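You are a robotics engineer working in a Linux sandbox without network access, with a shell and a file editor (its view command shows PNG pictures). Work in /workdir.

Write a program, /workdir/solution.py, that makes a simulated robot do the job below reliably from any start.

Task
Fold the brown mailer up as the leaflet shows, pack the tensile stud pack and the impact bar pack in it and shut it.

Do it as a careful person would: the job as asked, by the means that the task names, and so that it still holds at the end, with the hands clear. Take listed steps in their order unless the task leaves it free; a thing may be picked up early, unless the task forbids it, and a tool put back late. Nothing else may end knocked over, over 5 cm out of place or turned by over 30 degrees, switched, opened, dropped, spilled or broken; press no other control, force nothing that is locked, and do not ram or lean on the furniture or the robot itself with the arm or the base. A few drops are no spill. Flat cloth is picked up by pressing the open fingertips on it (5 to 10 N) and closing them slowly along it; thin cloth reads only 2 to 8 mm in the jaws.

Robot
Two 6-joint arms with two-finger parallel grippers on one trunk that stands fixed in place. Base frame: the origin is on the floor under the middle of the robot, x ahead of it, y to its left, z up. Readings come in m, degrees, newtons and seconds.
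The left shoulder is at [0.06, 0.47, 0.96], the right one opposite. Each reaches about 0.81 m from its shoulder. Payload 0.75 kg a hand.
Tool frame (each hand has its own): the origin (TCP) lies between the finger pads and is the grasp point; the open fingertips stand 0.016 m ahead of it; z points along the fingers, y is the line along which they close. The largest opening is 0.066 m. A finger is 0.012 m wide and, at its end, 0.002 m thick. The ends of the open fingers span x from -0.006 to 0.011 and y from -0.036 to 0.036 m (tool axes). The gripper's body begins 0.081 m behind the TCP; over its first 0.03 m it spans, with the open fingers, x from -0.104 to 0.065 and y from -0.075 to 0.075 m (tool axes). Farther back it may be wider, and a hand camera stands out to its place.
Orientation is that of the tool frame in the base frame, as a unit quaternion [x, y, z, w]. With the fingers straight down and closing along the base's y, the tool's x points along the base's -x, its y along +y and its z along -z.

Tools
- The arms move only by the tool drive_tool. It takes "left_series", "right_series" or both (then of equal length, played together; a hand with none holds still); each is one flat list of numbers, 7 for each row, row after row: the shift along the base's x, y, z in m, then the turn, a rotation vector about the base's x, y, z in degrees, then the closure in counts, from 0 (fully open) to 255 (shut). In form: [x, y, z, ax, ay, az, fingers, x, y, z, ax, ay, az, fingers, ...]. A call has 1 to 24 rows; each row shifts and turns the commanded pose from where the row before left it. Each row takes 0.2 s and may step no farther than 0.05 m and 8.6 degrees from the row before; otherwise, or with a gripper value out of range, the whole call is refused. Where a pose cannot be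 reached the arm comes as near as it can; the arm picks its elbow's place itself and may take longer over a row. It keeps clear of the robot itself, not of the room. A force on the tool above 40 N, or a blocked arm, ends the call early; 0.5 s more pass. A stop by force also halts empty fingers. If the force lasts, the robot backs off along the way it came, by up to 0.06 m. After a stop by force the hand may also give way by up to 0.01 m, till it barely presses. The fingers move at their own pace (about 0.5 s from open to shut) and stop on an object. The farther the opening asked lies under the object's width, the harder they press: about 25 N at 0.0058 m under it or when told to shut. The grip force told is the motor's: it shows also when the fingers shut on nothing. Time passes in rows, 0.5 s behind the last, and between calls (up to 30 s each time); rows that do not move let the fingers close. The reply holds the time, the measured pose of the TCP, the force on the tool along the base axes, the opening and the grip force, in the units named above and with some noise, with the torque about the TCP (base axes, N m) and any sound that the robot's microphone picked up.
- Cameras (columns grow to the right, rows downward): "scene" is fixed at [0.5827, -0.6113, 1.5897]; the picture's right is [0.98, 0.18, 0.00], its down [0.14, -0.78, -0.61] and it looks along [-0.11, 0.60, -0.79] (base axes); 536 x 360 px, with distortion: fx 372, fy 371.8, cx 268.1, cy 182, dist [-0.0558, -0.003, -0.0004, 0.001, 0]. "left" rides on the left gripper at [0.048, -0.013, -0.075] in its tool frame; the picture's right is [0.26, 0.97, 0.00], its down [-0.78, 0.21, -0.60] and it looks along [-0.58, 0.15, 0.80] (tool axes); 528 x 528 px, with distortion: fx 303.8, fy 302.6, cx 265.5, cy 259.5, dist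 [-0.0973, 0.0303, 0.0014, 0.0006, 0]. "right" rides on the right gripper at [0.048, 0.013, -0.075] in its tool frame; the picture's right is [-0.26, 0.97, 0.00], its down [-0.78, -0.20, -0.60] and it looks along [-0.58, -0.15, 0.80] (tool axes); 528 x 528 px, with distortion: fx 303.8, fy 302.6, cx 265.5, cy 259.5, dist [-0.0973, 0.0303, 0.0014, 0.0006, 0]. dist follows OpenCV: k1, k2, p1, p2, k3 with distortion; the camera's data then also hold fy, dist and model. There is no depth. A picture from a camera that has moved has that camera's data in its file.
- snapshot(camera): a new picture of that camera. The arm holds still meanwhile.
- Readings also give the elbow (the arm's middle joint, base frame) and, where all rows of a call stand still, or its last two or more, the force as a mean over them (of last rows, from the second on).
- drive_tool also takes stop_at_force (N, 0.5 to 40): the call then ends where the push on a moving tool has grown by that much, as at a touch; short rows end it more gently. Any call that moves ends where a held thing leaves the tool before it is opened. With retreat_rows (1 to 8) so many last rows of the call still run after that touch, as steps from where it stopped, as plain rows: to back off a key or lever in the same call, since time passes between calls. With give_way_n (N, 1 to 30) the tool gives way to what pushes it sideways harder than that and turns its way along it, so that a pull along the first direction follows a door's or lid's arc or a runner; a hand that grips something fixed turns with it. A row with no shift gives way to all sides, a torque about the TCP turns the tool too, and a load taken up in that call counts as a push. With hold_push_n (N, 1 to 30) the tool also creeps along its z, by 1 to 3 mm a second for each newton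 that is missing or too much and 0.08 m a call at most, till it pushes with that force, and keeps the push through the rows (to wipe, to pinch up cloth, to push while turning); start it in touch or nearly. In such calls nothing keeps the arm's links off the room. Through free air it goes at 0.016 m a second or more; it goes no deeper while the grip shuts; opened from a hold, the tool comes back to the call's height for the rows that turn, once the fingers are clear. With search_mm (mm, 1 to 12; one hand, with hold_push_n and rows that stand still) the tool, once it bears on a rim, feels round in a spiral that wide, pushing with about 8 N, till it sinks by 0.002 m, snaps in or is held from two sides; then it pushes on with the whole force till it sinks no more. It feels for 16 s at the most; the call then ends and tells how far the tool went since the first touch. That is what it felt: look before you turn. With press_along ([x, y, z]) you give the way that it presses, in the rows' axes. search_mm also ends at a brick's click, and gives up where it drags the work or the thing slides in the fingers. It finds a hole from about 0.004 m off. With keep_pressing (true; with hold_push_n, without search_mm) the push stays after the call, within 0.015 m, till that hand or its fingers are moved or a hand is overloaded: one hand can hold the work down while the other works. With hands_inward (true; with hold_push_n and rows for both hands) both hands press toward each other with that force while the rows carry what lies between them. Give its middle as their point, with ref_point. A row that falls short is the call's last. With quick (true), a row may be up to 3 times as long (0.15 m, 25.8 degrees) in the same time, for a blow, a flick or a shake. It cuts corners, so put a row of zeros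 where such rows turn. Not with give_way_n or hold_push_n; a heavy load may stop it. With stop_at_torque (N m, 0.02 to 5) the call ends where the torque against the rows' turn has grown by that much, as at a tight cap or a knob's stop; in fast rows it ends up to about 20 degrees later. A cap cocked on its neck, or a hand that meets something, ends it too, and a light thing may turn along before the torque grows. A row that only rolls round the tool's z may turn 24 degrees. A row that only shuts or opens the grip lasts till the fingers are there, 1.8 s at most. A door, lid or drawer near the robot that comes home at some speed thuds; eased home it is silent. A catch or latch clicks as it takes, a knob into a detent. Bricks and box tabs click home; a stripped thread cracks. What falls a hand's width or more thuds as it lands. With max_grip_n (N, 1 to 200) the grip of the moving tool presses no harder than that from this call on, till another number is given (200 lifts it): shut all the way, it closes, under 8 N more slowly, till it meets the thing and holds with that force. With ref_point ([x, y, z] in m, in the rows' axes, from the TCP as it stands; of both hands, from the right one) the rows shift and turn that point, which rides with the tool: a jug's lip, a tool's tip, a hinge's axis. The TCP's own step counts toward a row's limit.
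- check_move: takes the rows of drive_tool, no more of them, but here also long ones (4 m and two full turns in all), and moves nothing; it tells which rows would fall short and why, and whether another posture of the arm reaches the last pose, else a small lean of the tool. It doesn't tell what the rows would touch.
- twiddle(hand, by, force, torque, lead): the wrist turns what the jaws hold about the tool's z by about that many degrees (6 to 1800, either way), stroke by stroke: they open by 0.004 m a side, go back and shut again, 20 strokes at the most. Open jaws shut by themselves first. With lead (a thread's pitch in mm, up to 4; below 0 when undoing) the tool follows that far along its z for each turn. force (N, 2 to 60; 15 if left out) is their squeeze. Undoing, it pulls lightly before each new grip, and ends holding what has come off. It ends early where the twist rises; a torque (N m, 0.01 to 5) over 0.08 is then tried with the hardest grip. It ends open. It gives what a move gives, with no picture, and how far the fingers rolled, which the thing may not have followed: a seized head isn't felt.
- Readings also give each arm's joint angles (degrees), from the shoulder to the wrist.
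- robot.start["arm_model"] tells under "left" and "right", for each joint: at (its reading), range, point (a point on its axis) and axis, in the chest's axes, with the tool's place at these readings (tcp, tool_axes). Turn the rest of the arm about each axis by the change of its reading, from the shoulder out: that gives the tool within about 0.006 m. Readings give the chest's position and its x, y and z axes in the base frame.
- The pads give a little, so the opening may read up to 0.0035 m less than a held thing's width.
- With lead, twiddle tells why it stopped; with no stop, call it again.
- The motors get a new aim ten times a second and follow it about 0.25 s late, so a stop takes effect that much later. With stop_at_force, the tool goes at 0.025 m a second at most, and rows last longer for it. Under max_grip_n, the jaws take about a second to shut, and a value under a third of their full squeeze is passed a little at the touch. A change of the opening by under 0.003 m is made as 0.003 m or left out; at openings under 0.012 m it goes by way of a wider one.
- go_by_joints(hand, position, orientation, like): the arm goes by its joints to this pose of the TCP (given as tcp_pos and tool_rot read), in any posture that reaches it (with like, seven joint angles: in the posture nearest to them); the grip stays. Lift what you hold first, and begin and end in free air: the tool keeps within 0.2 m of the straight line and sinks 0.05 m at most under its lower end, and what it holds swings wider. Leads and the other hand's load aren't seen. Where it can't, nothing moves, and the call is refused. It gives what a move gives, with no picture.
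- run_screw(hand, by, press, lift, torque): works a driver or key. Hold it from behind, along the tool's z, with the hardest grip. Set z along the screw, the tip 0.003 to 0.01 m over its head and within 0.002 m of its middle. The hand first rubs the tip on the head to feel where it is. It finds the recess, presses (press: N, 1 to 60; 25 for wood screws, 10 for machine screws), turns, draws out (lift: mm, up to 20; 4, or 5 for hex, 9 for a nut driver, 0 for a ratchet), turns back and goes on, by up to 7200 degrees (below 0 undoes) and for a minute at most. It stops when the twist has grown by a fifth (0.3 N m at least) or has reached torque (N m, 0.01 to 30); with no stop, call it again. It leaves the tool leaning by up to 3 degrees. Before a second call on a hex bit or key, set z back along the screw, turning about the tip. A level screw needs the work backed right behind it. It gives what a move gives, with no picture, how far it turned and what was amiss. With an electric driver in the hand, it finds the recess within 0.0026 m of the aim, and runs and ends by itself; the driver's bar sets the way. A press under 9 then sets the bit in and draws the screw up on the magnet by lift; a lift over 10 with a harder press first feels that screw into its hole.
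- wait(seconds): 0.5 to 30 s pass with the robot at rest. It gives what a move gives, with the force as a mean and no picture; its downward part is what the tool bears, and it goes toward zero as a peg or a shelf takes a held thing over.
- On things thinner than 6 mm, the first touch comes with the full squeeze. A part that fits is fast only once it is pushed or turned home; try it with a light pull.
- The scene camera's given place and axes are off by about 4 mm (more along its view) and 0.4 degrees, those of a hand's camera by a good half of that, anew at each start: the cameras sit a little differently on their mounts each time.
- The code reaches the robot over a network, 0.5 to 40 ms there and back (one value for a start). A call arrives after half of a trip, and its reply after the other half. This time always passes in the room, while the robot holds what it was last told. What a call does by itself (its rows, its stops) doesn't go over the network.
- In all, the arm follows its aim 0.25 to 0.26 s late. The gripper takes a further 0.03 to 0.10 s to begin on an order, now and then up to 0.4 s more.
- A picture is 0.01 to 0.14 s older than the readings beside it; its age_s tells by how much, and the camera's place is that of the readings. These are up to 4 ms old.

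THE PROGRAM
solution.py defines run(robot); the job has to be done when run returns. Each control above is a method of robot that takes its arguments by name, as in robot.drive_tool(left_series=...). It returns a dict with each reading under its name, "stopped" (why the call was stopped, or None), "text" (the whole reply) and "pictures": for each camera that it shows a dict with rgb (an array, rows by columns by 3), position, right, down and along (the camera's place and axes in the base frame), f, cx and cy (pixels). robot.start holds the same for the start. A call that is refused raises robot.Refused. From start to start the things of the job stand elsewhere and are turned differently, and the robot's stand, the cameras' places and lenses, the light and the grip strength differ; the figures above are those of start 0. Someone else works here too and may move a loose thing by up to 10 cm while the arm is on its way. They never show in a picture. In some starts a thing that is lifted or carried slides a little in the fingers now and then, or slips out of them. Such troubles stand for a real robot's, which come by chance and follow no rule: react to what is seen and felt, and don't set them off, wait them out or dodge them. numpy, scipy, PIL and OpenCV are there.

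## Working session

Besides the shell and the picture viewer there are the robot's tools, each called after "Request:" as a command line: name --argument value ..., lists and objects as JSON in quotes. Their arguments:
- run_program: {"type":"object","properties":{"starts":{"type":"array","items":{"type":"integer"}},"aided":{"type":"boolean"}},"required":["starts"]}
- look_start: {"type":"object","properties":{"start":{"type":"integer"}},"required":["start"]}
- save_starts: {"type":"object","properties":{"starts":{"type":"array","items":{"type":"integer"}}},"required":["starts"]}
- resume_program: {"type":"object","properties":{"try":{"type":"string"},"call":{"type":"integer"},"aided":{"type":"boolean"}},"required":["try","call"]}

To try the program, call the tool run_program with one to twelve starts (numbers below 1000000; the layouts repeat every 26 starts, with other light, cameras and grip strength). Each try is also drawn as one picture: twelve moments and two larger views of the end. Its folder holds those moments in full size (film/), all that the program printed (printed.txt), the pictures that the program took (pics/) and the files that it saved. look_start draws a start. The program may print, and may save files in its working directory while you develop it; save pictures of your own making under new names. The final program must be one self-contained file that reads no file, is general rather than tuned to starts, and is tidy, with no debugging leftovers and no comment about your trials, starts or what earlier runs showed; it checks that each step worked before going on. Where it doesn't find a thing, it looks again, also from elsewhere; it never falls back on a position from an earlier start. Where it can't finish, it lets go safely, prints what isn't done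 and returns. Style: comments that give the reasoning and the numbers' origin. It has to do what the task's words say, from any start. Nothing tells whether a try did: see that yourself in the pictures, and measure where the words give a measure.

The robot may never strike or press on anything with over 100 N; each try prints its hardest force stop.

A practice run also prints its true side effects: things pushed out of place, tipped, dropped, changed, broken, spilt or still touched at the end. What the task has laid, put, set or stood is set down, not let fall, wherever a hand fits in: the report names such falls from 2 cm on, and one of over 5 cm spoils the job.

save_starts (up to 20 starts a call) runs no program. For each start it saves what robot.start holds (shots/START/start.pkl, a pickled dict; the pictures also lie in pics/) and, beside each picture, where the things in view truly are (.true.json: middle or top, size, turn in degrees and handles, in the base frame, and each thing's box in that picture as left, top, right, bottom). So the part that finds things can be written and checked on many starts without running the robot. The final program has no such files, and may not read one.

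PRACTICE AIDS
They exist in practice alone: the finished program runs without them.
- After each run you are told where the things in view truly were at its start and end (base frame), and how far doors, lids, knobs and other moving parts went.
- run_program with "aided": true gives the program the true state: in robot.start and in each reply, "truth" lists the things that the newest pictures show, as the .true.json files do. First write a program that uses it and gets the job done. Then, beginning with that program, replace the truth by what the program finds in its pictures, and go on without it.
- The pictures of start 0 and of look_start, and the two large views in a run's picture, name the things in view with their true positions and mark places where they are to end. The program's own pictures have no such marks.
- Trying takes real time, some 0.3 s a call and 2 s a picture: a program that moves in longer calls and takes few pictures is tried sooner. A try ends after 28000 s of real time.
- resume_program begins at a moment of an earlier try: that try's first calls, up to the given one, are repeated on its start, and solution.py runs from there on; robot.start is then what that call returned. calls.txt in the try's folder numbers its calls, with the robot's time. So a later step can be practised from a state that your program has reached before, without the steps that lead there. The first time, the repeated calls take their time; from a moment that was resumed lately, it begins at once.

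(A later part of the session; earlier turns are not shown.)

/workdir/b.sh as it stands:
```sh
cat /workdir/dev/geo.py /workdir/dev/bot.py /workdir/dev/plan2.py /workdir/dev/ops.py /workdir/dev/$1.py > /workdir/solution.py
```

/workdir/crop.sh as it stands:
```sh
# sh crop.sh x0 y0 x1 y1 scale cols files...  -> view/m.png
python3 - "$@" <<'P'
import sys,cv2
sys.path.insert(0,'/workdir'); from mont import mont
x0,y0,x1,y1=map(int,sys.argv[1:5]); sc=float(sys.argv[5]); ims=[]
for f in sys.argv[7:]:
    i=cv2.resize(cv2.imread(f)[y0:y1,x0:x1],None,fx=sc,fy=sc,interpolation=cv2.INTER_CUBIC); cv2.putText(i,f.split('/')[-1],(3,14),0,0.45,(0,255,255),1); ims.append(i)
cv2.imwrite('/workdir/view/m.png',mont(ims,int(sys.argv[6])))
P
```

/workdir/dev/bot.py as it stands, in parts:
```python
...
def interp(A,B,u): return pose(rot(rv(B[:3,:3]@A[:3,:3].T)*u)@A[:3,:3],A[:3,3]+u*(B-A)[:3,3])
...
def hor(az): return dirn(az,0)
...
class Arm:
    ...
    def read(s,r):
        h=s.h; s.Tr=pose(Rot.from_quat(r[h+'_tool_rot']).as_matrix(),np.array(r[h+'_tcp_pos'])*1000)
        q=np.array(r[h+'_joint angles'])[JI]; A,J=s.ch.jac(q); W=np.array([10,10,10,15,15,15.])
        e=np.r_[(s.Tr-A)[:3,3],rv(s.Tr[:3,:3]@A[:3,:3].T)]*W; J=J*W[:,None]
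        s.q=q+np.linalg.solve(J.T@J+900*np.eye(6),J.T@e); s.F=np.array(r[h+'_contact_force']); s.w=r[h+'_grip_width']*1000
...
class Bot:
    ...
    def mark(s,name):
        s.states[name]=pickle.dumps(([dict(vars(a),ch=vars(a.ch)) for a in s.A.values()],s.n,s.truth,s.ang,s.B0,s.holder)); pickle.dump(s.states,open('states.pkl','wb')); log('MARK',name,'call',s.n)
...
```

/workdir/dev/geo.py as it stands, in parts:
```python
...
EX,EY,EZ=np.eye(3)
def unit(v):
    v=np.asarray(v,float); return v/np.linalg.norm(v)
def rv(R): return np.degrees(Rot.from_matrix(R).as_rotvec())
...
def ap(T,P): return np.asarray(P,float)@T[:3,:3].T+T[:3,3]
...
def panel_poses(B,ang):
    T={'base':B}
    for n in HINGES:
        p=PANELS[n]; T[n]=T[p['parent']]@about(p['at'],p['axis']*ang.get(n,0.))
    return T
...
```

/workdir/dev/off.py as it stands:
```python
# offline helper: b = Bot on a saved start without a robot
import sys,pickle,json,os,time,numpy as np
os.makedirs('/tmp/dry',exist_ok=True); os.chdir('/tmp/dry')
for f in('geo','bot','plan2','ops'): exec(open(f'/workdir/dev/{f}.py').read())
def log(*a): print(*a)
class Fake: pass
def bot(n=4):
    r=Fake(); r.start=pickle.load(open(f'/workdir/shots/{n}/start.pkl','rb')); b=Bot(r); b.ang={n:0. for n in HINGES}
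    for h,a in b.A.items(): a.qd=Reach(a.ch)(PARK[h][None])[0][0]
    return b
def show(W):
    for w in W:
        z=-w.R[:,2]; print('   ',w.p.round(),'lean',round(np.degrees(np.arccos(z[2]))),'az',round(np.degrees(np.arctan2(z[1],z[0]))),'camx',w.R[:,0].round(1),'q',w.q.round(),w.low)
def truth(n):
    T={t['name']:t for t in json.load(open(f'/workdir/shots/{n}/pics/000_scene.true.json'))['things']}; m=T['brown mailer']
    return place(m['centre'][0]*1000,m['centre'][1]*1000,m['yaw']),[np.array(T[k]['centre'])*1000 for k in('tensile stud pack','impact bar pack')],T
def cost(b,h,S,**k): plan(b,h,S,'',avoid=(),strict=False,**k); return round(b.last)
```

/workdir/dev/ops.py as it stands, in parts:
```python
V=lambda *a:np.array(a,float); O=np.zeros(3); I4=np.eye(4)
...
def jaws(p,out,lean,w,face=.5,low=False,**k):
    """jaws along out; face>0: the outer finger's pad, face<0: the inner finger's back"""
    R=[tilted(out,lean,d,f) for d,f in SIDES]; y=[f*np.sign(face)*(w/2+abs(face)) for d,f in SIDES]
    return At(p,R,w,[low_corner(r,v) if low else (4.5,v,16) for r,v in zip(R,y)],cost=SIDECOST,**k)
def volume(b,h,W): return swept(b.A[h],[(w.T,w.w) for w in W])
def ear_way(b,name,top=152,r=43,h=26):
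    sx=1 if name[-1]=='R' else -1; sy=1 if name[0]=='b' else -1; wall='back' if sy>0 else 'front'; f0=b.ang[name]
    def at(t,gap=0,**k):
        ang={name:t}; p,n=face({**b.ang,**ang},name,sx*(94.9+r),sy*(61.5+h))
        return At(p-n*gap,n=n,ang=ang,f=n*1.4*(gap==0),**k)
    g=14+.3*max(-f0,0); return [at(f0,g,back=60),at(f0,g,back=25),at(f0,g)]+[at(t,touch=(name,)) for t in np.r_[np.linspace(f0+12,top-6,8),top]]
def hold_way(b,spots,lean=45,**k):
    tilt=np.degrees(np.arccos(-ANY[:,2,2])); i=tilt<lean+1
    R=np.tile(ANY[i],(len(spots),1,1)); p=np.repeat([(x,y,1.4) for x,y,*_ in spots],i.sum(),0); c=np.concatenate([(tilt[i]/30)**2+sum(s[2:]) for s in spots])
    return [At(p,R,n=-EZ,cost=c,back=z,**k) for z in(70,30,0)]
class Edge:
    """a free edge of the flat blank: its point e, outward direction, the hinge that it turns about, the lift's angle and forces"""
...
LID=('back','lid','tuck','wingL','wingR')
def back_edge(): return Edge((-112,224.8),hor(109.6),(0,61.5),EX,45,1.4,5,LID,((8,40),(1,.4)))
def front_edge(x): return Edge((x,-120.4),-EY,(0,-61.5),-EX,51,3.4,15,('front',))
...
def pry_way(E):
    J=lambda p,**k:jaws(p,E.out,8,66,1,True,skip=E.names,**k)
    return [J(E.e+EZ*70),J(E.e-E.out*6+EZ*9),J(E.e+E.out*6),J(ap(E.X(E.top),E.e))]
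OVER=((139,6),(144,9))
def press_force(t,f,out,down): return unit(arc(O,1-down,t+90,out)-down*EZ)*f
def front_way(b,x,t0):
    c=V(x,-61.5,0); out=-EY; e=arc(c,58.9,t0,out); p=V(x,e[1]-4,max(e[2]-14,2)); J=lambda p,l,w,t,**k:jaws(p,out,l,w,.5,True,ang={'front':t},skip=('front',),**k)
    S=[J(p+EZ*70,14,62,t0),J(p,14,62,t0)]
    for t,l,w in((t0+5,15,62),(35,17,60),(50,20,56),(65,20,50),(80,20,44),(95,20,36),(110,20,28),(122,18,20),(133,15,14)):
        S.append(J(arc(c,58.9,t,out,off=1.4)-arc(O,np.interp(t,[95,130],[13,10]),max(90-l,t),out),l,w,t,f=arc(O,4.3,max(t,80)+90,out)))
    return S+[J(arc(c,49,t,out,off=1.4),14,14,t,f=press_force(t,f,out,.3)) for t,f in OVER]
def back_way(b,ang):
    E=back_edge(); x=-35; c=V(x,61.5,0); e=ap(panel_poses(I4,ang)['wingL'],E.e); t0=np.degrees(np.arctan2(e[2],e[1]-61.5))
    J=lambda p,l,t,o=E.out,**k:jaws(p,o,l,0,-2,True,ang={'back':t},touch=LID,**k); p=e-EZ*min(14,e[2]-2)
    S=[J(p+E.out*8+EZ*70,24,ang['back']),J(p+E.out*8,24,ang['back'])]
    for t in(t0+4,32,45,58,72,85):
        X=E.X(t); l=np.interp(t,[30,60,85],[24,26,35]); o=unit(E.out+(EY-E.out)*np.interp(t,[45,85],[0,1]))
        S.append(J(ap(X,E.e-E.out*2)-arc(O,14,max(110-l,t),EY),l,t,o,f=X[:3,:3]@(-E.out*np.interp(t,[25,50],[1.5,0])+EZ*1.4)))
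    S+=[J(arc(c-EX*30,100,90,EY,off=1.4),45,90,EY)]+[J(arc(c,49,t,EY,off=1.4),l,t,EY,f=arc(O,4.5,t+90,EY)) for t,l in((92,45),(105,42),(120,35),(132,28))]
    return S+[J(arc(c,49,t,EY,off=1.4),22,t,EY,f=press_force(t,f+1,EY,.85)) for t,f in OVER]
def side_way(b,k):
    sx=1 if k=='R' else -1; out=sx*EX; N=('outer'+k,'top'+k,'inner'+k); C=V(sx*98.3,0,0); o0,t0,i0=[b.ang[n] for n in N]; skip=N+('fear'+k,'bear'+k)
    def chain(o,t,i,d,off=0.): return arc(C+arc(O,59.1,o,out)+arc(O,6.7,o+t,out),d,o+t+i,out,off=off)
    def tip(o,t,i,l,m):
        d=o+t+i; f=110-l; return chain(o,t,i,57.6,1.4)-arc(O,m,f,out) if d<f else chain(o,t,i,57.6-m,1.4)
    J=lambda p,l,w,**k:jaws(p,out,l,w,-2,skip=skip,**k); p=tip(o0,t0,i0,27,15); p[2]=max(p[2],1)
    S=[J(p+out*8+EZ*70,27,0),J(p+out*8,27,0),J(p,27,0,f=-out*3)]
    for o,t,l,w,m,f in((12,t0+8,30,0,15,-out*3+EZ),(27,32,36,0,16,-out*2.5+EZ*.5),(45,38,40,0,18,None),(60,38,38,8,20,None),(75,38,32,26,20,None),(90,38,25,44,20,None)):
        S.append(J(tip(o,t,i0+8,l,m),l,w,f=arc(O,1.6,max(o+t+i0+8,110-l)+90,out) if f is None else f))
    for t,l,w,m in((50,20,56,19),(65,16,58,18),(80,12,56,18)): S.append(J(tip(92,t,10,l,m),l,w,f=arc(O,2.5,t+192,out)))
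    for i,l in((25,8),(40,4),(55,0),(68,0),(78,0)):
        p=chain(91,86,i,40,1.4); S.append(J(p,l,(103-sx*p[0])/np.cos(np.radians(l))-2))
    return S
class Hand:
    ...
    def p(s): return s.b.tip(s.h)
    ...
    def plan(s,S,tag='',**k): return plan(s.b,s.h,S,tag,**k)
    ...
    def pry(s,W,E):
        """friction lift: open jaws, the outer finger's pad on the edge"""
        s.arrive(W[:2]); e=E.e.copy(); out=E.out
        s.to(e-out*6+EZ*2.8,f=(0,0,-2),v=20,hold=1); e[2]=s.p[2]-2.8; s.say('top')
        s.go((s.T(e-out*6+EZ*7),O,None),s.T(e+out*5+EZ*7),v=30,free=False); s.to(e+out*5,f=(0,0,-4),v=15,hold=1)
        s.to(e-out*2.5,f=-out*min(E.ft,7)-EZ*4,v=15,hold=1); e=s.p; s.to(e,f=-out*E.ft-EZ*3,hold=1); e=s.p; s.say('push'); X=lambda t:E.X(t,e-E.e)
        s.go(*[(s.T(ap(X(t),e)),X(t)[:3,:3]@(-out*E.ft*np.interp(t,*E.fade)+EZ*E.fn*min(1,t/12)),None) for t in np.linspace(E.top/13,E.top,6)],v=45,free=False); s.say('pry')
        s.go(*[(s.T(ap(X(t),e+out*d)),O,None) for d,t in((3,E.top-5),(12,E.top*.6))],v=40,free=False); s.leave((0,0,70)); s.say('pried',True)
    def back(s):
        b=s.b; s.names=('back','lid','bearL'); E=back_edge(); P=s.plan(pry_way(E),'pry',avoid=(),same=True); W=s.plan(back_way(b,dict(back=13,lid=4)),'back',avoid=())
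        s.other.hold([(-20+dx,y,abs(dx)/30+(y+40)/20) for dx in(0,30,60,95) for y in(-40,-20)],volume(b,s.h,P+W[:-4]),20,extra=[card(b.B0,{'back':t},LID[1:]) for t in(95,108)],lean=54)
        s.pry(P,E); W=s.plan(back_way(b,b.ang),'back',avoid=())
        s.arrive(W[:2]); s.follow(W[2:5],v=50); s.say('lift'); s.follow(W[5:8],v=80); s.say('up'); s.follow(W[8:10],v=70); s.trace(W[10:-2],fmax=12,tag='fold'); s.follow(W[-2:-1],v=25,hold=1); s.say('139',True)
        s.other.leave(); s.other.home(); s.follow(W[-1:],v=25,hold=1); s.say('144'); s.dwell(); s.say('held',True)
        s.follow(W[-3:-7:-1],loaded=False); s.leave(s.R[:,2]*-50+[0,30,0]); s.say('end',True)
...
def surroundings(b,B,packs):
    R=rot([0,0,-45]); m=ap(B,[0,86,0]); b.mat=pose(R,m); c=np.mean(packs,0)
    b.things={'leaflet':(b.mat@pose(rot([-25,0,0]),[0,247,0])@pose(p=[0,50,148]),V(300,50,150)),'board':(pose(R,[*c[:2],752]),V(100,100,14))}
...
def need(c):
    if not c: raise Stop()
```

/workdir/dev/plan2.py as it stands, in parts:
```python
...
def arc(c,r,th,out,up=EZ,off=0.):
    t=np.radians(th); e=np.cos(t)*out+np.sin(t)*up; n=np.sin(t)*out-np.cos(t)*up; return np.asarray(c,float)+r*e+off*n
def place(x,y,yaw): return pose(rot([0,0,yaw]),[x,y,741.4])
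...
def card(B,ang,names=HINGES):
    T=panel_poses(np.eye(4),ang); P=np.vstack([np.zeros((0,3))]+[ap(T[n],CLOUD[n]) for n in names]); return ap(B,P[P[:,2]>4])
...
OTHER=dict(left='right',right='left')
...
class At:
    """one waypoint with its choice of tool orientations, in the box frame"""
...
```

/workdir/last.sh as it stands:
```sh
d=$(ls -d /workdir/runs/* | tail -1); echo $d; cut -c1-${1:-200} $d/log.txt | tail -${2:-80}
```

```bash
cd /workdir; cat > /tmp/t.py <<'P'
exec(open('/workdir/dev/off.py').read())
b=bot()
def wing_edge(k):
    sx=1 if k=='R' else -1; return Edge((sx*137.2,200),sx*EX,(sx*87,200),-sx*EY,55,2.3,11,('wing'+k,))
for n in range(26):
    b.B0,P,_=truth(n); surroundings(b,b.B0,P); o=[]
    for h,k in(('left','L'),('right','R'),('left','R')):
        sx=1 if k=='R' else -1
        W=plan(b,h,pry_way(wing_edge(k)),'',avoid=(),strict=False,same=True); c=round(b.last); low=b.low
        if c<100:
            H=plan(b,OTHER[h],hold_way(b,[(-sx*x,y,abs(y-200)/15) for x in(0,40,75,120) for y in(200,175)],lean=54),'',avoid=volume(b,h,W),same=True,strict=False); o.append((h[0]+k,c,low,round(b.last),b.low))
    print(n,b.B0[:2,3].round(),round(rv(b.B0[:3,:3])[2]),*o)
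P
python3 /tmp/t.py
```

```text
0 [348. 115.] -66 ('lL', 0, {}, 148, {'reach': 7, 'limit': -4, 'wrist': 5})
1 [301. 149.] -55 ('lL', 0, {}, 413, {'reach': -10, 'limit': -15, 'wrist': 0}) ('lR', 2, {}, 969, {'reach': -64, 'limit': -19, 'table': 3, 'hands': 1})
2 [339. 100.] -67 ('lL', 0, {}, 29, {'limit': 0, 'wrist': 10})
3 [346. 182.] -46 ('lL', 0, {}, 1065, {'reach': -83, 'limit': -19, 'table': 2}) ('lR', 2, {}, 1308, {'reach': -116, 'limit': -19, 'table': 3, 'hands': 1})
4 [371.  27.] -53 ('lL', 0, {}, 139, {'reach': 8, 'limit': -3})
5 [304. 164.] -47 ('lL', 0, {}, 650, {'reach': -45, 'limit': -19, 'wrist': 4}) ('lR', 0, {}, 1044, {'reach': -76, 'limit': -19, 'table': 4, 'hands': 3})
6 [348.  91.] -61 ('lL', 0, {}, 144, {'reach': 14, 'limit': -3, 'wrist': 11})
7 [298. 138.] -23 ('lL', 3, {}, 943, {'reach': -64, 'limit': -20, 'wrist': 11, 'table': 1}) ('lR', 0, {}, 943, {'reach': -64, 'limit': -20, 'wrist': 11, 'table': 1})
8 [317.  75.] -27 ('lL', 1, {}, 448, {'reach': -19, 'limit': -20, 'wrist': 3}) ('lR', 0, {}, 452, {'reach': -20, 'limit': -20, 'wrist': 1})
9 [370.  32.] -33 ('lL', 0, {}, 399, {'reach': -7, 'limit': -13, 'wrist': 3})
10 [340.  20.] -8 ('lR', 0, {}, 25, {'limit': 2, 'plate': 10})
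11 [355. 146.] -78 ('lL', 0, {}, 43, {'limit': 0, 'wrist': 5})
12 [276.  62.] -38 ('lL', 1, {}, 136, {'reach': 11, 'limit': -2}) ('lR', 0, {}, 158, {'reach': 10, 'limit': -5, 'wrist': 5})
13 [283.  95.] -68 ('lL', 0, {}, 10, {'limit': 4}) ('rR', 31, {'limit': 3, 'table': 6}, 0, {})
14 [352.  89.] -40 ('lL', 0, {}, 583, {'reach': -30, 'limit': -19, 'wrist': 0})
15 [338.  52.] -27 ('lL', 1, {}, 410, {'reach': -9, 'limit': -15, 'wrist': 5, 'table': 4}) ('lR', 7, {'reach': 17, 'limit': 5}, 404, {'reach': -9, 'limit': -14, 'wrist': 3})
16 [270. 146.] -34 ('lL', 1, {}, 647, {'reach': -44, 'limit': -19, 'wrist': 5}) ('lR', 0, {}, 813, {'reach': -57, 'limit': -20, 'wrist': 8, 'table': 2})
17 [334. 153.] -71 ('lL', 0, {}, 151, {'reach': 7, 'limit': -6}) ('lR', 14, {'limit': 3}, 1126, {'reach': -47, 'limit': -20, 'wrist': 5, 'table': 4, 'hands': -48})
18 [246. 156.] -45 ('lL', 1, {}, 439, {'reach': -14, 'limit': -20, 'wrist': 1}) ('lR', 0, {}, 787, {'reach': -48, 'limit': -20, 'wrist': 4, 'table': 4, 'hands': 3})
19 [299.  62.] -43 ('lL', 0, {}, 141, {'reach': 6, 'limit': -4})
20 [328. 115.] -16 ('lL', 4, {}, 793, {'reach': -56, 'limit': -19, 'wrist': 9}) ('lR', 0, {}, 770, {'reach': -51, 'limit': -19, 'wrist': 6})
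21 [369. 101.] -62 ('lL', 0, {}, 190, {'reach': 2, 'limit': -8, 'wrist': 8, 'table': 4, 'things': 1})
22 [355.  45.] -29 ('lL', 1, {}, 419, {'reach': -9, 'limit': -15, 'wrist': 0, 'table': 4})
23 [328.  38.] -22 ('lL', 1, {}, 164, {'reach': 2, 'limit': -7, 'wrist': 9}) ('lR', 0, {}, 162, {'reach': 5, 'limit': -7, 'wrist': 8})
24 [301. 231.] -28 ('lL', 1, {}, 1511, {'reach': -142, 'limit': -19, 'table': 1}) ('lR', 0, {}, 1590, {'reach': -150, 'limit': -19, 'table': 2})
25 [380. 102.] -56 ('lL', 0, {}, 460, {'reach': -24, 'limit': -20, 'wrist': 8, 'things': 11})
```

```bash
cd /workdir
python3 - <<'P'
s=open('dev/ops.py').read()
s=s.replace("hor(109.6),(0,61.5),EX,45,1.4,5,LID,((8,40),(1,.4)))","hor(109.6),(0,108),EX,33,1.9,9.5,LID)")
open('dev/ops.py','w').write(s)
P
grep -n "E.X\|E\.c" dev/ops.py
```

```text
34:    return [J(E.e+EZ*70),J(E.e-E.out*6+EZ*9),J(E.e+E.out*6),J(ap(E.X(E.top),E.e))]
48:        X=E.X(t); l=np.interp(t,[30,60,85],[24,26,35]); o=unit(E.out+(EY-E.out)*np.interp(t,[45,85],[0,1]))
109:        s.to(e-out*2.5,f=-out*min(E.ft,7)-EZ*4,v=15,hold=1); e=s.p; s.to(e,f=-out*E.ft-EZ*3,hold=1); e=s.p; s.say('push'); X=lambda t:E.X(t,e-E.e)
```

```bash
cd /workdir; python3 - <<'P'
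s=open('dev/ops.py').read()
a=s.index("def back_way"); z=s.index("def side_way")
s=s[:a]+'''def back_way(b,ang):
    E=back_edge(); x=-35; c=V(x,61.5,0); e=ap(panel_poses(I4,ang)['wingL'],E.e); b0,l0=ang['back'],ang['lid']
    J=lambda p,l,t,d,o=E.out,**k:jaws(p,o,l,0,-2,True,ang={'back':t,'lid':l0+d},touch=LID,**k); p=e-EZ*min(14,e[2]-1)
    S=[J(p+E.out*8+EZ*70,24,b0,0),J(p+E.out*8,24,b0,0)]
    for t,d in((b0+2,2),(b0+11,8),(28,12),(44,12),(60,12),(76,12)):
        X=panel_poses(I4,{'back':t,'lid':l0+d})['wingL']; th=t+l0+d; l=np.interp(th,[30,60,95],[24,26,35]); o=unit(E.out+(EY-E.out)*np.interp(th,[45,90],[0,1]))
        S.append(J(ap(X,E.e-E.out*2)-arc(O,16,max(110-l,th),EY),l,t,d,o,f=X[:3,:3]@(-E.out*np.interp(th,[25,50],[1.5,0])+EZ*1.6)))
    S+=[J(arc(c-EX*30,100,93,EY,off=1.4),45,88,8,EY,f=-EY*2.5)]+[J(arc(c,49,t,EY,off=1.4),l,t,0,EY,f=arc(O,4.5,t+90,EY)) for t,l in((92,45),(105,42),(120,35),(132,28))]
    return S+[J(arc(c,49,t,EY,off=1.4),22,t,0,EY,f=press_force(t,f+1,EY,.85)) for t,f in OVER]
'''+s[z:]
s=s.replace("dict(back=13,lid=4)","dict(back=1,lid=9)")
s=s.replace("s.pry(P,E); W=s.plan(back_way(b,b.ang),'back',avoid=())","s.pry(P,E); b.mark('priedB'); need(b.ang['lid']+b.ang['back']>3); W=s.plan(back_way(b,b.ang),'back',avoid=())")
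open('dev/ops.py','w').write(s)
P
sh b.sh e30
```

```text
(no output)
```

Request:
resume_program --try "018_start4" --call 23 --aided true

```text
start 4: the program ran to its end; ended at 81 s after 21 calls; force stops 0; side effects: sp mailer is still touched; picture: runs/052_start4/film.png
truly, at the start (base frame, m): brown mailer middle [0.371, 0.027, 0.741], turned -53.0 degrees; tensile stud pack middle [0.647, -0.148, 0.756], turned -17.0 degrees; brown mailer inside top [0.375, 0.029, 0.743], turned -53.0 degrees; impact bar pack middle [0.62, -0.24, 0.756], turned -17.0 degrees; brown mailer left outer wall middle [0.294, 0.129, 0.741], turned to 0.0 degrees (shut 90.0, open 0.0); brown mailer left wall top middle [0.274, 0.155, 0.741], turned to 0.0 degrees (shut 90.0, open 0.0); brown mailer left front ear middle [0.226, 0.07, 0.741], turned to -0.0 degrees (shut 90.0, open 0.0); brown mailer left inner wall middle [0.255, 0.181, 0.741], turned to 0.0 degrees (shut 90.0, open 0.0); brown mailer left back ear middle [0.369, 0.179, 0.741], turned to 0.0 degrees (shut 90.0, open 0.0); brown mailer front wall middle [0.299, -0.028, 0.741], turned to 0.0 degrees (shut 90.0, open 0.0); brown mailer back wall middle [0.444, 0.082, 0.741], turned to -0.0 degrees (shut 90.0, open 0.0); brown mailer left lid wing middle [0.451, 0.223, 0.741], turned to 0.0 degrees (shut 90.0, open 0.0); brown mailer lid middle [0.515, 0.136, 0.741], turned to -0.0 degrees (shut 90.0, open 0.0); brown mailer right outer wall middle [0.449, -0.075, 0.741], turned to 0.0 degrees (shut 90.0, open 0.0); brown mailer right front ear middle [0.374, -0.125, 0.741], turned to -0.0 degrees (shut 90.0, open 0.0); brown mailer right back ear middle [0.517, -0.016, 0.741], turned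 to 0.0 degrees (shut 90.0, open 0.0)
truly, at the end (base frame, m): brown mailer middle [0.372, 0.027, 0.741], turned -53.0 degrees; tensile stud pack middle [0.647, -0.148, 0.756], turned -17.0 degrees; brown mailer inside top [0.375, 0.03, 0.743], turned -53.0 degrees; impact bar pack middle [0.62, -0.24, 0.756], turned -17.0 degrees; brown mailer front wall middle [0.299, -0.028, 0.742], turned to 0.7 degrees (shut 90.0, open 0.0); brown mailer left front ear middle [0.226, 0.071, 0.742], turned to 0.0 degrees (shut 90.0, open 0.0); brown mailer left outer wall middle [0.294, 0.129, 0.742], turned to 0.1 degrees (shut 90.0, open 0.0); brown mailer left lid wing middle [0.451, 0.224, 0.742], turned to 0.8 degrees (shut 90.0, open 0.0); brown mailer back wall middle [0.444, 0.082, 0.741], turned to -0.0 degrees (shut 90.0, open 0.0); brown mailer right front ear middle [0.374, -0.124, 0.742], turned to 0.0 degrees (shut 90.0, open 0.0); brown mailer left wall top middle [0.274, 0.155, 0.742], turned to -0.0 degrees (shut 90.0, open 0.0); brown mailer right outer wall middle [0.449, -0.075, 0.742], turned to 0.1 degrees (shut 90.0, open 0.0); brown mailer lid middle [0.515, 0.136, 0.742], turned to 0.5 degrees (shut 90.0, open 0.0); brown mailer left back ear middle [0.369, 0.179, 0.742], turned to 0.0 degrees (shut 90.0, open 0.0); brown mailer tuck flap middle [0.584, 0.188, 0.743], turned to 0.6 degrees (shut 90.0, open 0.0); brown mailer left inner wall middle [0.255, 0.181, 0.742], turned to -0.0 degrees (shut 90.0, open 0.0)
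truly, parts that move: brown mailer left outer wall turns from 90 (shut) to 0 (open) degrees: 0 at the start, 0 to 0.1 on the way, 0.1 at the end; brown mailer left wall top turns from 90 (shut) to 0 (open) degrees: 0 at the start, 0 to 0 on the way, -0 at the end; brown mailer left front ear turns from 90 (shut) to 0 (open) degrees: -0 at the start, -0 to -0 on the way, 0 at the end; brown mailer left inner wall turns from 90 (shut) to 0 (open) degrees: 0 at the start, 0 to 0 on the way, -0 at the end; brown mailer left back ear turns from 90 (shut) to 0 (open) degrees: 0 at the start, 0 to 0 on the way, 0 at the end; brown mailer front wall turns from 90 (shut) to 0 (open) degrees: 0 at the start, 0 to 0.7 on the way, 0.7 at the end; brown mailer back wall turns from 90 (shut) to 0 (open) degrees: -0 at the start, -0 to 12.5 on the way, -0 at the end; brown mailer left lid wing turns from 90 (shut) to 0 (open) degrees: 0 at the start, 0 to 7.6 on the way, 0.8 at the end
```

```bash
cd /workdir; sh last.sh 200 90
```

```text
/workdir/runs/052_start4
plan pry left 0 {}
plan back left 15 {'things': 7}
plan hold right 1 {}
31 hold w=0 r tip [-21.5 -37.6   4. ] err [-1.5  2.4  1. ] P [  0.4  -0.7 -20.8] box [-0.  1. -0.] -53.0 0
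36 top w=66 l tip [-110.7  219.3    2.9] err [-0.7  0.1  1.5] P [ 0.4  0.1 -3.1] box [ 1.  1. -0.] -53.0 0 back=-0.0 lid=-0.0 bearL=0.0
40 push w=66 l tip [-111.9  225.    -0.1] err [-0.2 -0.1 -0.1] P [ 3.9 -8.9 -3.3] box [ 1.  1. -0.] -53.0 0 back=0.0 lid=-0.0 bearL=0.0
41 pry w=66 l tip [-111.7  210.    64.8] err [0.2 3.9 1.3] P [ 2.6 -9.1 -3.3] box [ 1.  1. -0.] -53.0 0 back=12.5 lid=15.2 bearL=0.0
44 pried w=66 l tip [-114.1  228.5  114.3] err [ 1.8 -0.2  1.1] P [-0.3  0.1 -1.7] box [ 1.  1. -0.] -53.0 0 back=-0.0 lid=0.5 bearL=0.0
MARK priedB call 44
STOPPED
```

```bash
cd /workdir; sed -i 's/hor(109.6),(0,108),EX,33,1.9,9.5,LID)/hor(109.6),(0,80),EX,45,1.9,9.5,LID,((25,45),(1,.7)))/' dev/ops.py; sh b.sh e30
```

```text
(no output)
```

Request:
resume_program --try "018_start4" --call 23 --aided true

```text
start 4: the program ran to its end; ended at 143 s after 44 calls; force stops 0; side effects: none; picture: runs/053_start4/film.png
truly, at the start (base frame, m): brown mailer middle [0.371, 0.027, 0.741], turned -53.0 degrees; tensile stud pack middle [0.647, -0.148, 0.756], turned -17.0 degrees; brown mailer inside top [0.375, 0.029, 0.743], turned -53.0 degrees; impact bar pack middle [0.62, -0.24, 0.756], turned -17.0 degrees; brown mailer left outer wall middle [0.294, 0.129, 0.741], turned to 0.0 degrees (shut 90.0, open 0.0); brown mailer left wall top middle [0.274, 0.155, 0.741], turned to 0.0 degrees (shut 90.0, open 0.0); brown mailer left front ear middle [0.226, 0.07, 0.741], turned to -0.0 degrees (shut 90.0, open 0.0); brown mailer left inner wall middle [0.255, 0.181, 0.741], turned to 0.0 degrees (shut 90.0, open 0.0); brown mailer left back ear middle [0.369, 0.179, 0.741], turned to 0.0 degrees (shut 90.0, open 0.0); brown mailer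 front wall middle [0.299, -0.028, 0.741], turned to 0.0 degrees (shut 90.0, open 0.0); brown mailer back wall middle [0.444, 0.082, 0.741], turned to -0.0 degrees (shut 90.0, open 0.0); brown mailer left lid wing middle [0.451, 0.223, 0.741], turned to 0.0 degrees (shut 90.0, open 0.0); brown mailer lid middle [0.515, 0.136, 0.741], turned to -0.0 degrees (shut 90.0, open 0.0); brown mailer right outer wall middle [0.449, -0.075, 0.741], turned to 0.0 degrees (shut 90.0, open 0.0); brown mailer right front ear middle [0.374, -0.125, 0.741], turned to -0.0 degrees (shut 90.0, open 0.0); brown mailer right back ear middle [0.517, -0.016, 0.741], turned to 0.0 degrees (shut 90.0, open 0.0)
truly, at the end (base frame, m): brown mailer middle [0.3, -0.047, 0.741], turned -39.0 degrees; tensile stud pack middle [0.647, -0.148, 0.756], turned -17.0 degrees; brown mailer inside top [0.303, -0.044, 0.743], turned -39.0 degrees; impact bar pack middle [0.62, -0.24, 0.756], turned -17.0 degrees; brown mailer left lid wing middle [0.28, 0.1, 0.853], turned to 1.2 degrees (shut 90.0, open 0.0); brown mailer tuck flap middle [0.374, 0.043, 0.936], turned to -0.6 degrees (shut 90.0, open 0.0); brown mailer right front ear middle [0.338, -0.194, 0.742], turned to -0.0 degrees (shut 90.0, open 0.0); brown mailer lid middle [0.364, 0.031, 0.852], turned to 20.5 degrees (shut 90.0, open 0.0); brown mailer right inner wall middle [0.45, -0.169, 0.742], turned to -0.0 degrees (shut 90.0, open 0.0); brown mailer right wall top middle [0.425, -0.149, 0.742], turned to -0.0 degrees (shut 90.0, open 0.0); brown mailer right lid wing middle [0.449, -0.037, 0.853], turned to -0.0 degrees (shut 90.0, open 0.0); brown mailer right outer wall middle [0.399, -0.128, 0.742], turned to 0.0 degrees (shut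 90.0, open 0.0); brown mailer left back ear middle [0.253, 0.089, 0.766], turned to 0.0 degrees (shut 90.0, open 0.0); brown mailer front wall middle [0.243, -0.118, 0.742], turned to 0.2 degrees (shut 90.0, open 0.0); brown mailer right back ear middle [0.443, -0.066, 0.766], turned to 0.0 degrees (shut 90.0, open 0.0); mailer leaflet middle [0.669, 0.338, 0.873], turned -60.0 degrees
truly, parts that move: brown mailer left outer wall turns from 90 (shut) to 0 (open) degrees: 0 at the start, 0 to 0 on the way, -0 at the end; brown mailer left wall top turns from 90 (shut) to 0 (open) degrees: 0 at the start, 0 to 0 on the way, 0 at the end; brown mailer left front ear turns from 90 (shut) to 0 (open) degrees: -0 at the start, -0 to -0 on the way, 0 at the end; brown mailer left inner wall turns from 90 (shut) to 0 (open) degrees: 0 at the start, 0 to 0 on the way, 0 at the end; brown mailer left back ear turns from 90 (shut) to 0 (open) degrees: 0 at the start, 0 to 0 on the way, 0 at the end; brown mailer front wall turns from 90 (shut) to 0 (open) degrees: 0 at the start, 0 to 0.2 on the way, 0.2 at the end; brown mailer back wall turns from 90 (shut) to 0 (open) degrees: -0 at the start, -0 to 117.7 on the way, 59.8 at the end; brown mailer left lid wing turns from 90 (shut) to 0 (open) degrees: 0 at the start, 0 to 7.2 on the way, 1.2 at the end
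```

```bash
cd /workdir; sh last.sh 200 90
```

```text
/workdir/runs/053_start4
plan pry left 0 {}
plan back left 15 {'things': 7}
plan hold right 1 {}
31 hold w=0 r tip [-20.9 -40.5   3.8] err [-0.9 -0.5  0.9] P [  0.3  -0.1 -20.4] box [ 0.  0. -0.] -53.0 0
37 top w=66 l tip [-110.4  218.8    2.8] err [-0.4 -0.3  1.4] P [ 0.9  0.4 -3.8] box [ 0.  0. -0.] -53.0 0 back=-0.0 lid=-0.0 bearL=0.0
41 push w=66 l tip [-112.5  224.1    0.1] err [-0.  -0.1  0.1] P [ 3.1 -9.3 -3. ] box [ 0.  0. -0.] -53.0 0 back=0.0 lid=-0.0 bearL=0.0
42 pry w=66 l tip [-111.8  175.   100.8] err [ 0.6 -6.8 -1.7] P [ 1.2 -4.6 -1.2] box [ 0.  0. -0.] -53.0 0 back=9.6 lid=45.7 bearL=0.0
45 pried w=66 l tip [-116.5  219.2  141.5] err [-0.   0.8  0.5] P [-0.  -0.2 -0.7] box [ 0.  0. -0.] -53.0 0 back=-0.0 lid=12.0 bearL=0.0
MARK priedB call 45
plan back left 13 {'things': 8}
49 lift w=0 l tip [-111.4  175.7   92.7] err [-0.  -0.6  1.2] P [ 0.4 -1.   0.2] box [0. 0. 1.] -53.0 0 back=13.8 lid=40.7 bearL=0.0
50 up w=0 l tip [-111.6   61.1  144.9] err [-0.3 -1.1  2.3] P [ 1.4 -1.4 -2.7] box [0. 0. 1.] -53.0 0 back=59.6 lid=45.6 bearL=0.0
52 fold0 w=0 l tip [-34.4  45.9  50.2] err [ 0.6 -4.3  2.5] P [-0.3 -3.6 -2.7] box [ 1. -1. -0.] -53.0 0 back=105.9 lid=21.8 bearL=0.0
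53 fold1 w=0 l tip [-35.5  44.1  44.1] err [-0.5  5.8  0.9] P [-0.4 -5.5 -7.2] box [ 1. -1. -0.] -53.0 0 back=110.2 lid=16.1 bearL=0.0
54 fold2 w=0 l tip [-37.4  40.9  36.6] err [-2.4 11.1 -0.8] P [ -1.   -7.9 -10.4] box [ 1. -1. -0.] -53.0 0 back=117.6 lid=6.1 bearL=0.0
56 139 w=0 l tip [-36.5  41.8  34.7] err [-1.5 16.4  1.5] P [-0.7 -5.  -9.3] box [ 1. -1. -0.] -53.0 0 back=117.7 lid=6.1 bearL=0.0
61 144 w=0 l tip [-42.4  21.6  19.2] err [ -7.4  -1.1 -10.7] P [-0.1  0.1  0. ] box [ 17. -99.  -0.] -40.0 0 back=65.0 lid=20.5 bearL=0.0
63 held w=0 l tip [-44.8  20.2  16.2] err [ -9.8  -2.5 -13.8] P [-0.3  0.5  1.7] box [  17. -100.   -0.] -39.0 0 back=64.7 lid=20.5 bearL=0.0
66 end w=0 l tip [-36.2 126.9  84.9] err [-1.2  0.3  0.5] P [-0.8 -0.4  0.6] box [  16. -101.   -0.] -39.0 0 back=59.8 lid=20.5 bearL=0.0
MARK back call 66
STOPPED
```

```bash
cd /workdir; cat > /tmp/t.py <<'P'
exec(open('/workdir/dev/off.py').read())
b=bot(); b.things={}
def over_way(x,t0=50):
    c=V(x,61.5,0); at=lambda t,gap=0,**k:At(arc(c,49,t,EY,off=1.4+gap),n=arc(O,1,t+90,EY),ang={'back':t},**k)
    return [at(t0,14,back=60),at(t0,14)]+[at(t,touch=('back',)) for t in(t0+10,75,90,105,120,132,144)]
for x,y,yaw in((365,50,-84),(350,50,-70)):
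  for lid in(-20,0,10,20):
    b.B0=place(x,y,yaw); b.ang={n:0 for n in HINGES}; b.ang.update(back=50,lid=lid); o=[]
    if lid>=0:
      for h,sx in(('left',1),('right',-1)):
        W=plan(b,h,over_way(sx*40),'',avoid=(),strict=False); c=round(b.last)
        H=plan(b,OTHER[h],hold_way(b,[(sx*x_,y_,(x_-80)/40) for x_ in(85,115,140) for y_ in(-40,0,30)],lean=54),'',avoid=volume(b,h,W),extra=[card(b.B0,{'back':t,'lid':lid},LID+('bearL','bearR')) for t in(90,110,125,135,146)],same=True,strict=False); o.append((c,round(b.last),H[-1].p.round()))
    b.ang.update(back=87); o+=['front',cost(b,'right',front_way(b,38,20))]; b.ang.update(front=88)
    for n in('bearR','fearR','bearL','fearL'): o.append(cost(b,'right' if n[-1]=='R' else 'left',ear_way(b,n))); b.ang[n]=90
    for h,k,sx in(('right','R',1),('left','L',-1)):
        b.ang['top'+k]=18; o+=[cost(b,h,side_way(b,k))]; b.ang.update({n+k:90 for n in('outer','top','inner')})
    print(x,y,yaw,lid,o)
P
python3 /tmp/t.py
```

```text
365 50 -84 -20 ['front', 39, 22, 5, 29, 17, 12, 18]
365 50 -84 0 [(537, 1161, array([ 85., -40.,   4.])), (687, 1138, array([-85.,  30.,   3.])), 'front', 39, 36, 8, 45, 22, 34, 43]
365 50 -84 10 [(542, 1138, array([85., 30.,  3.])), (672, 1080, array([-85.,  30.,   3.])), 'front', 42, 178, 10, 217, 27, 49, 64]
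365 50 -84 20 [(443, 1141, array([85.,  0.,  3.])), (675, 997, array([-85.,  30.,   3.])), 'front', 65, 316, 18, 346, 40, 54, 279]
350 50 -70 -20 ['front', 12, 23, 3, 166, 26, 11, 25]
350 50 -70 0 [(537, 1147, array([ 85., -40.,   4.])), (686, 1078, array([-85.,  30.,   3.])), 'front', 12, 41, 4, 187, 29, 41, 52]
350 50 -70 10 [(550, 1137, array([ 85., -40.,   4.])), (674, 1090, array([-85.,  30.,   3.])), 'front', 15, 148, 6, 197, 40, 62, 74]
350 50 -70 20 [(447, 1117, array([85., 30.,  3.])), (667, 1156, array([-85.,  30.,   3.])), 'front', 38, 224, 15, 345, 75, 273, 422]
```

View /workdir/runs/053_start4/film.png

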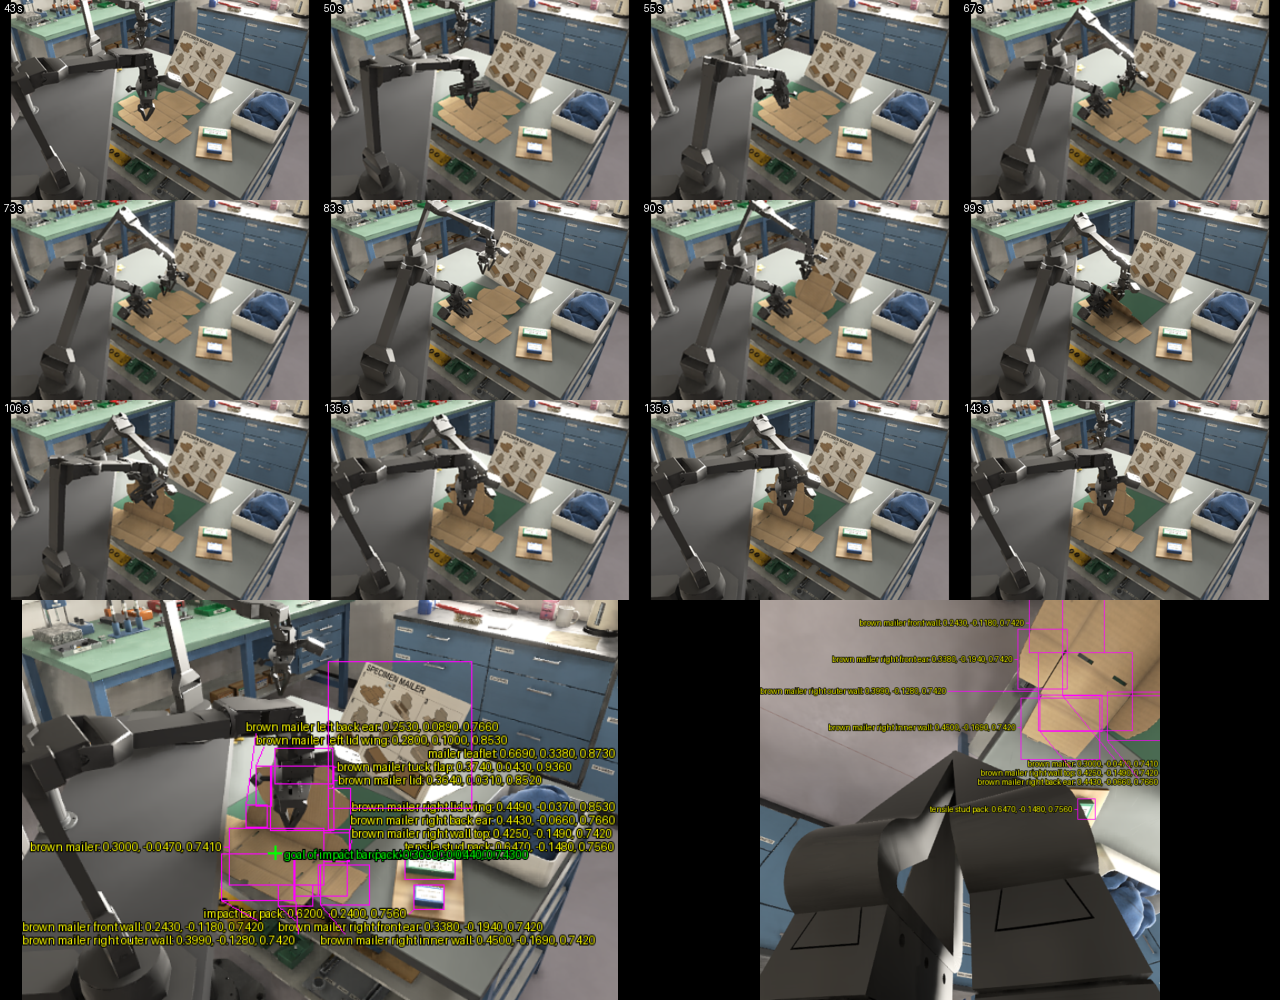

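```bash
cd /workdir; ls runs/053_start4/film runs/053_start4/pics | head -40; sh crop.sh 130 40 400 260 2.4 2 $(ls runs/053_start4/film/*.png | sed -n '8p') $(ls runs/053_start4/pics/*scene.png | sed -n '2p')
```

```text
runs/053_start4/film:
00_43s.png
01_50s.png
02_55s.png
03_67s.png
04_73s.png
05_83s.png
06_90s.png
07_99s.png
08_106s.png
09_135s.png
10_135s.png
11_143s.png

runs/053_start4/pics:
031_scene.json
031_scene.png
059_scene.json
059_scene.png
072_scene.json
072_scene.png
082_scene.json
082_scene.png
085_scene.json
085_scene.png
```

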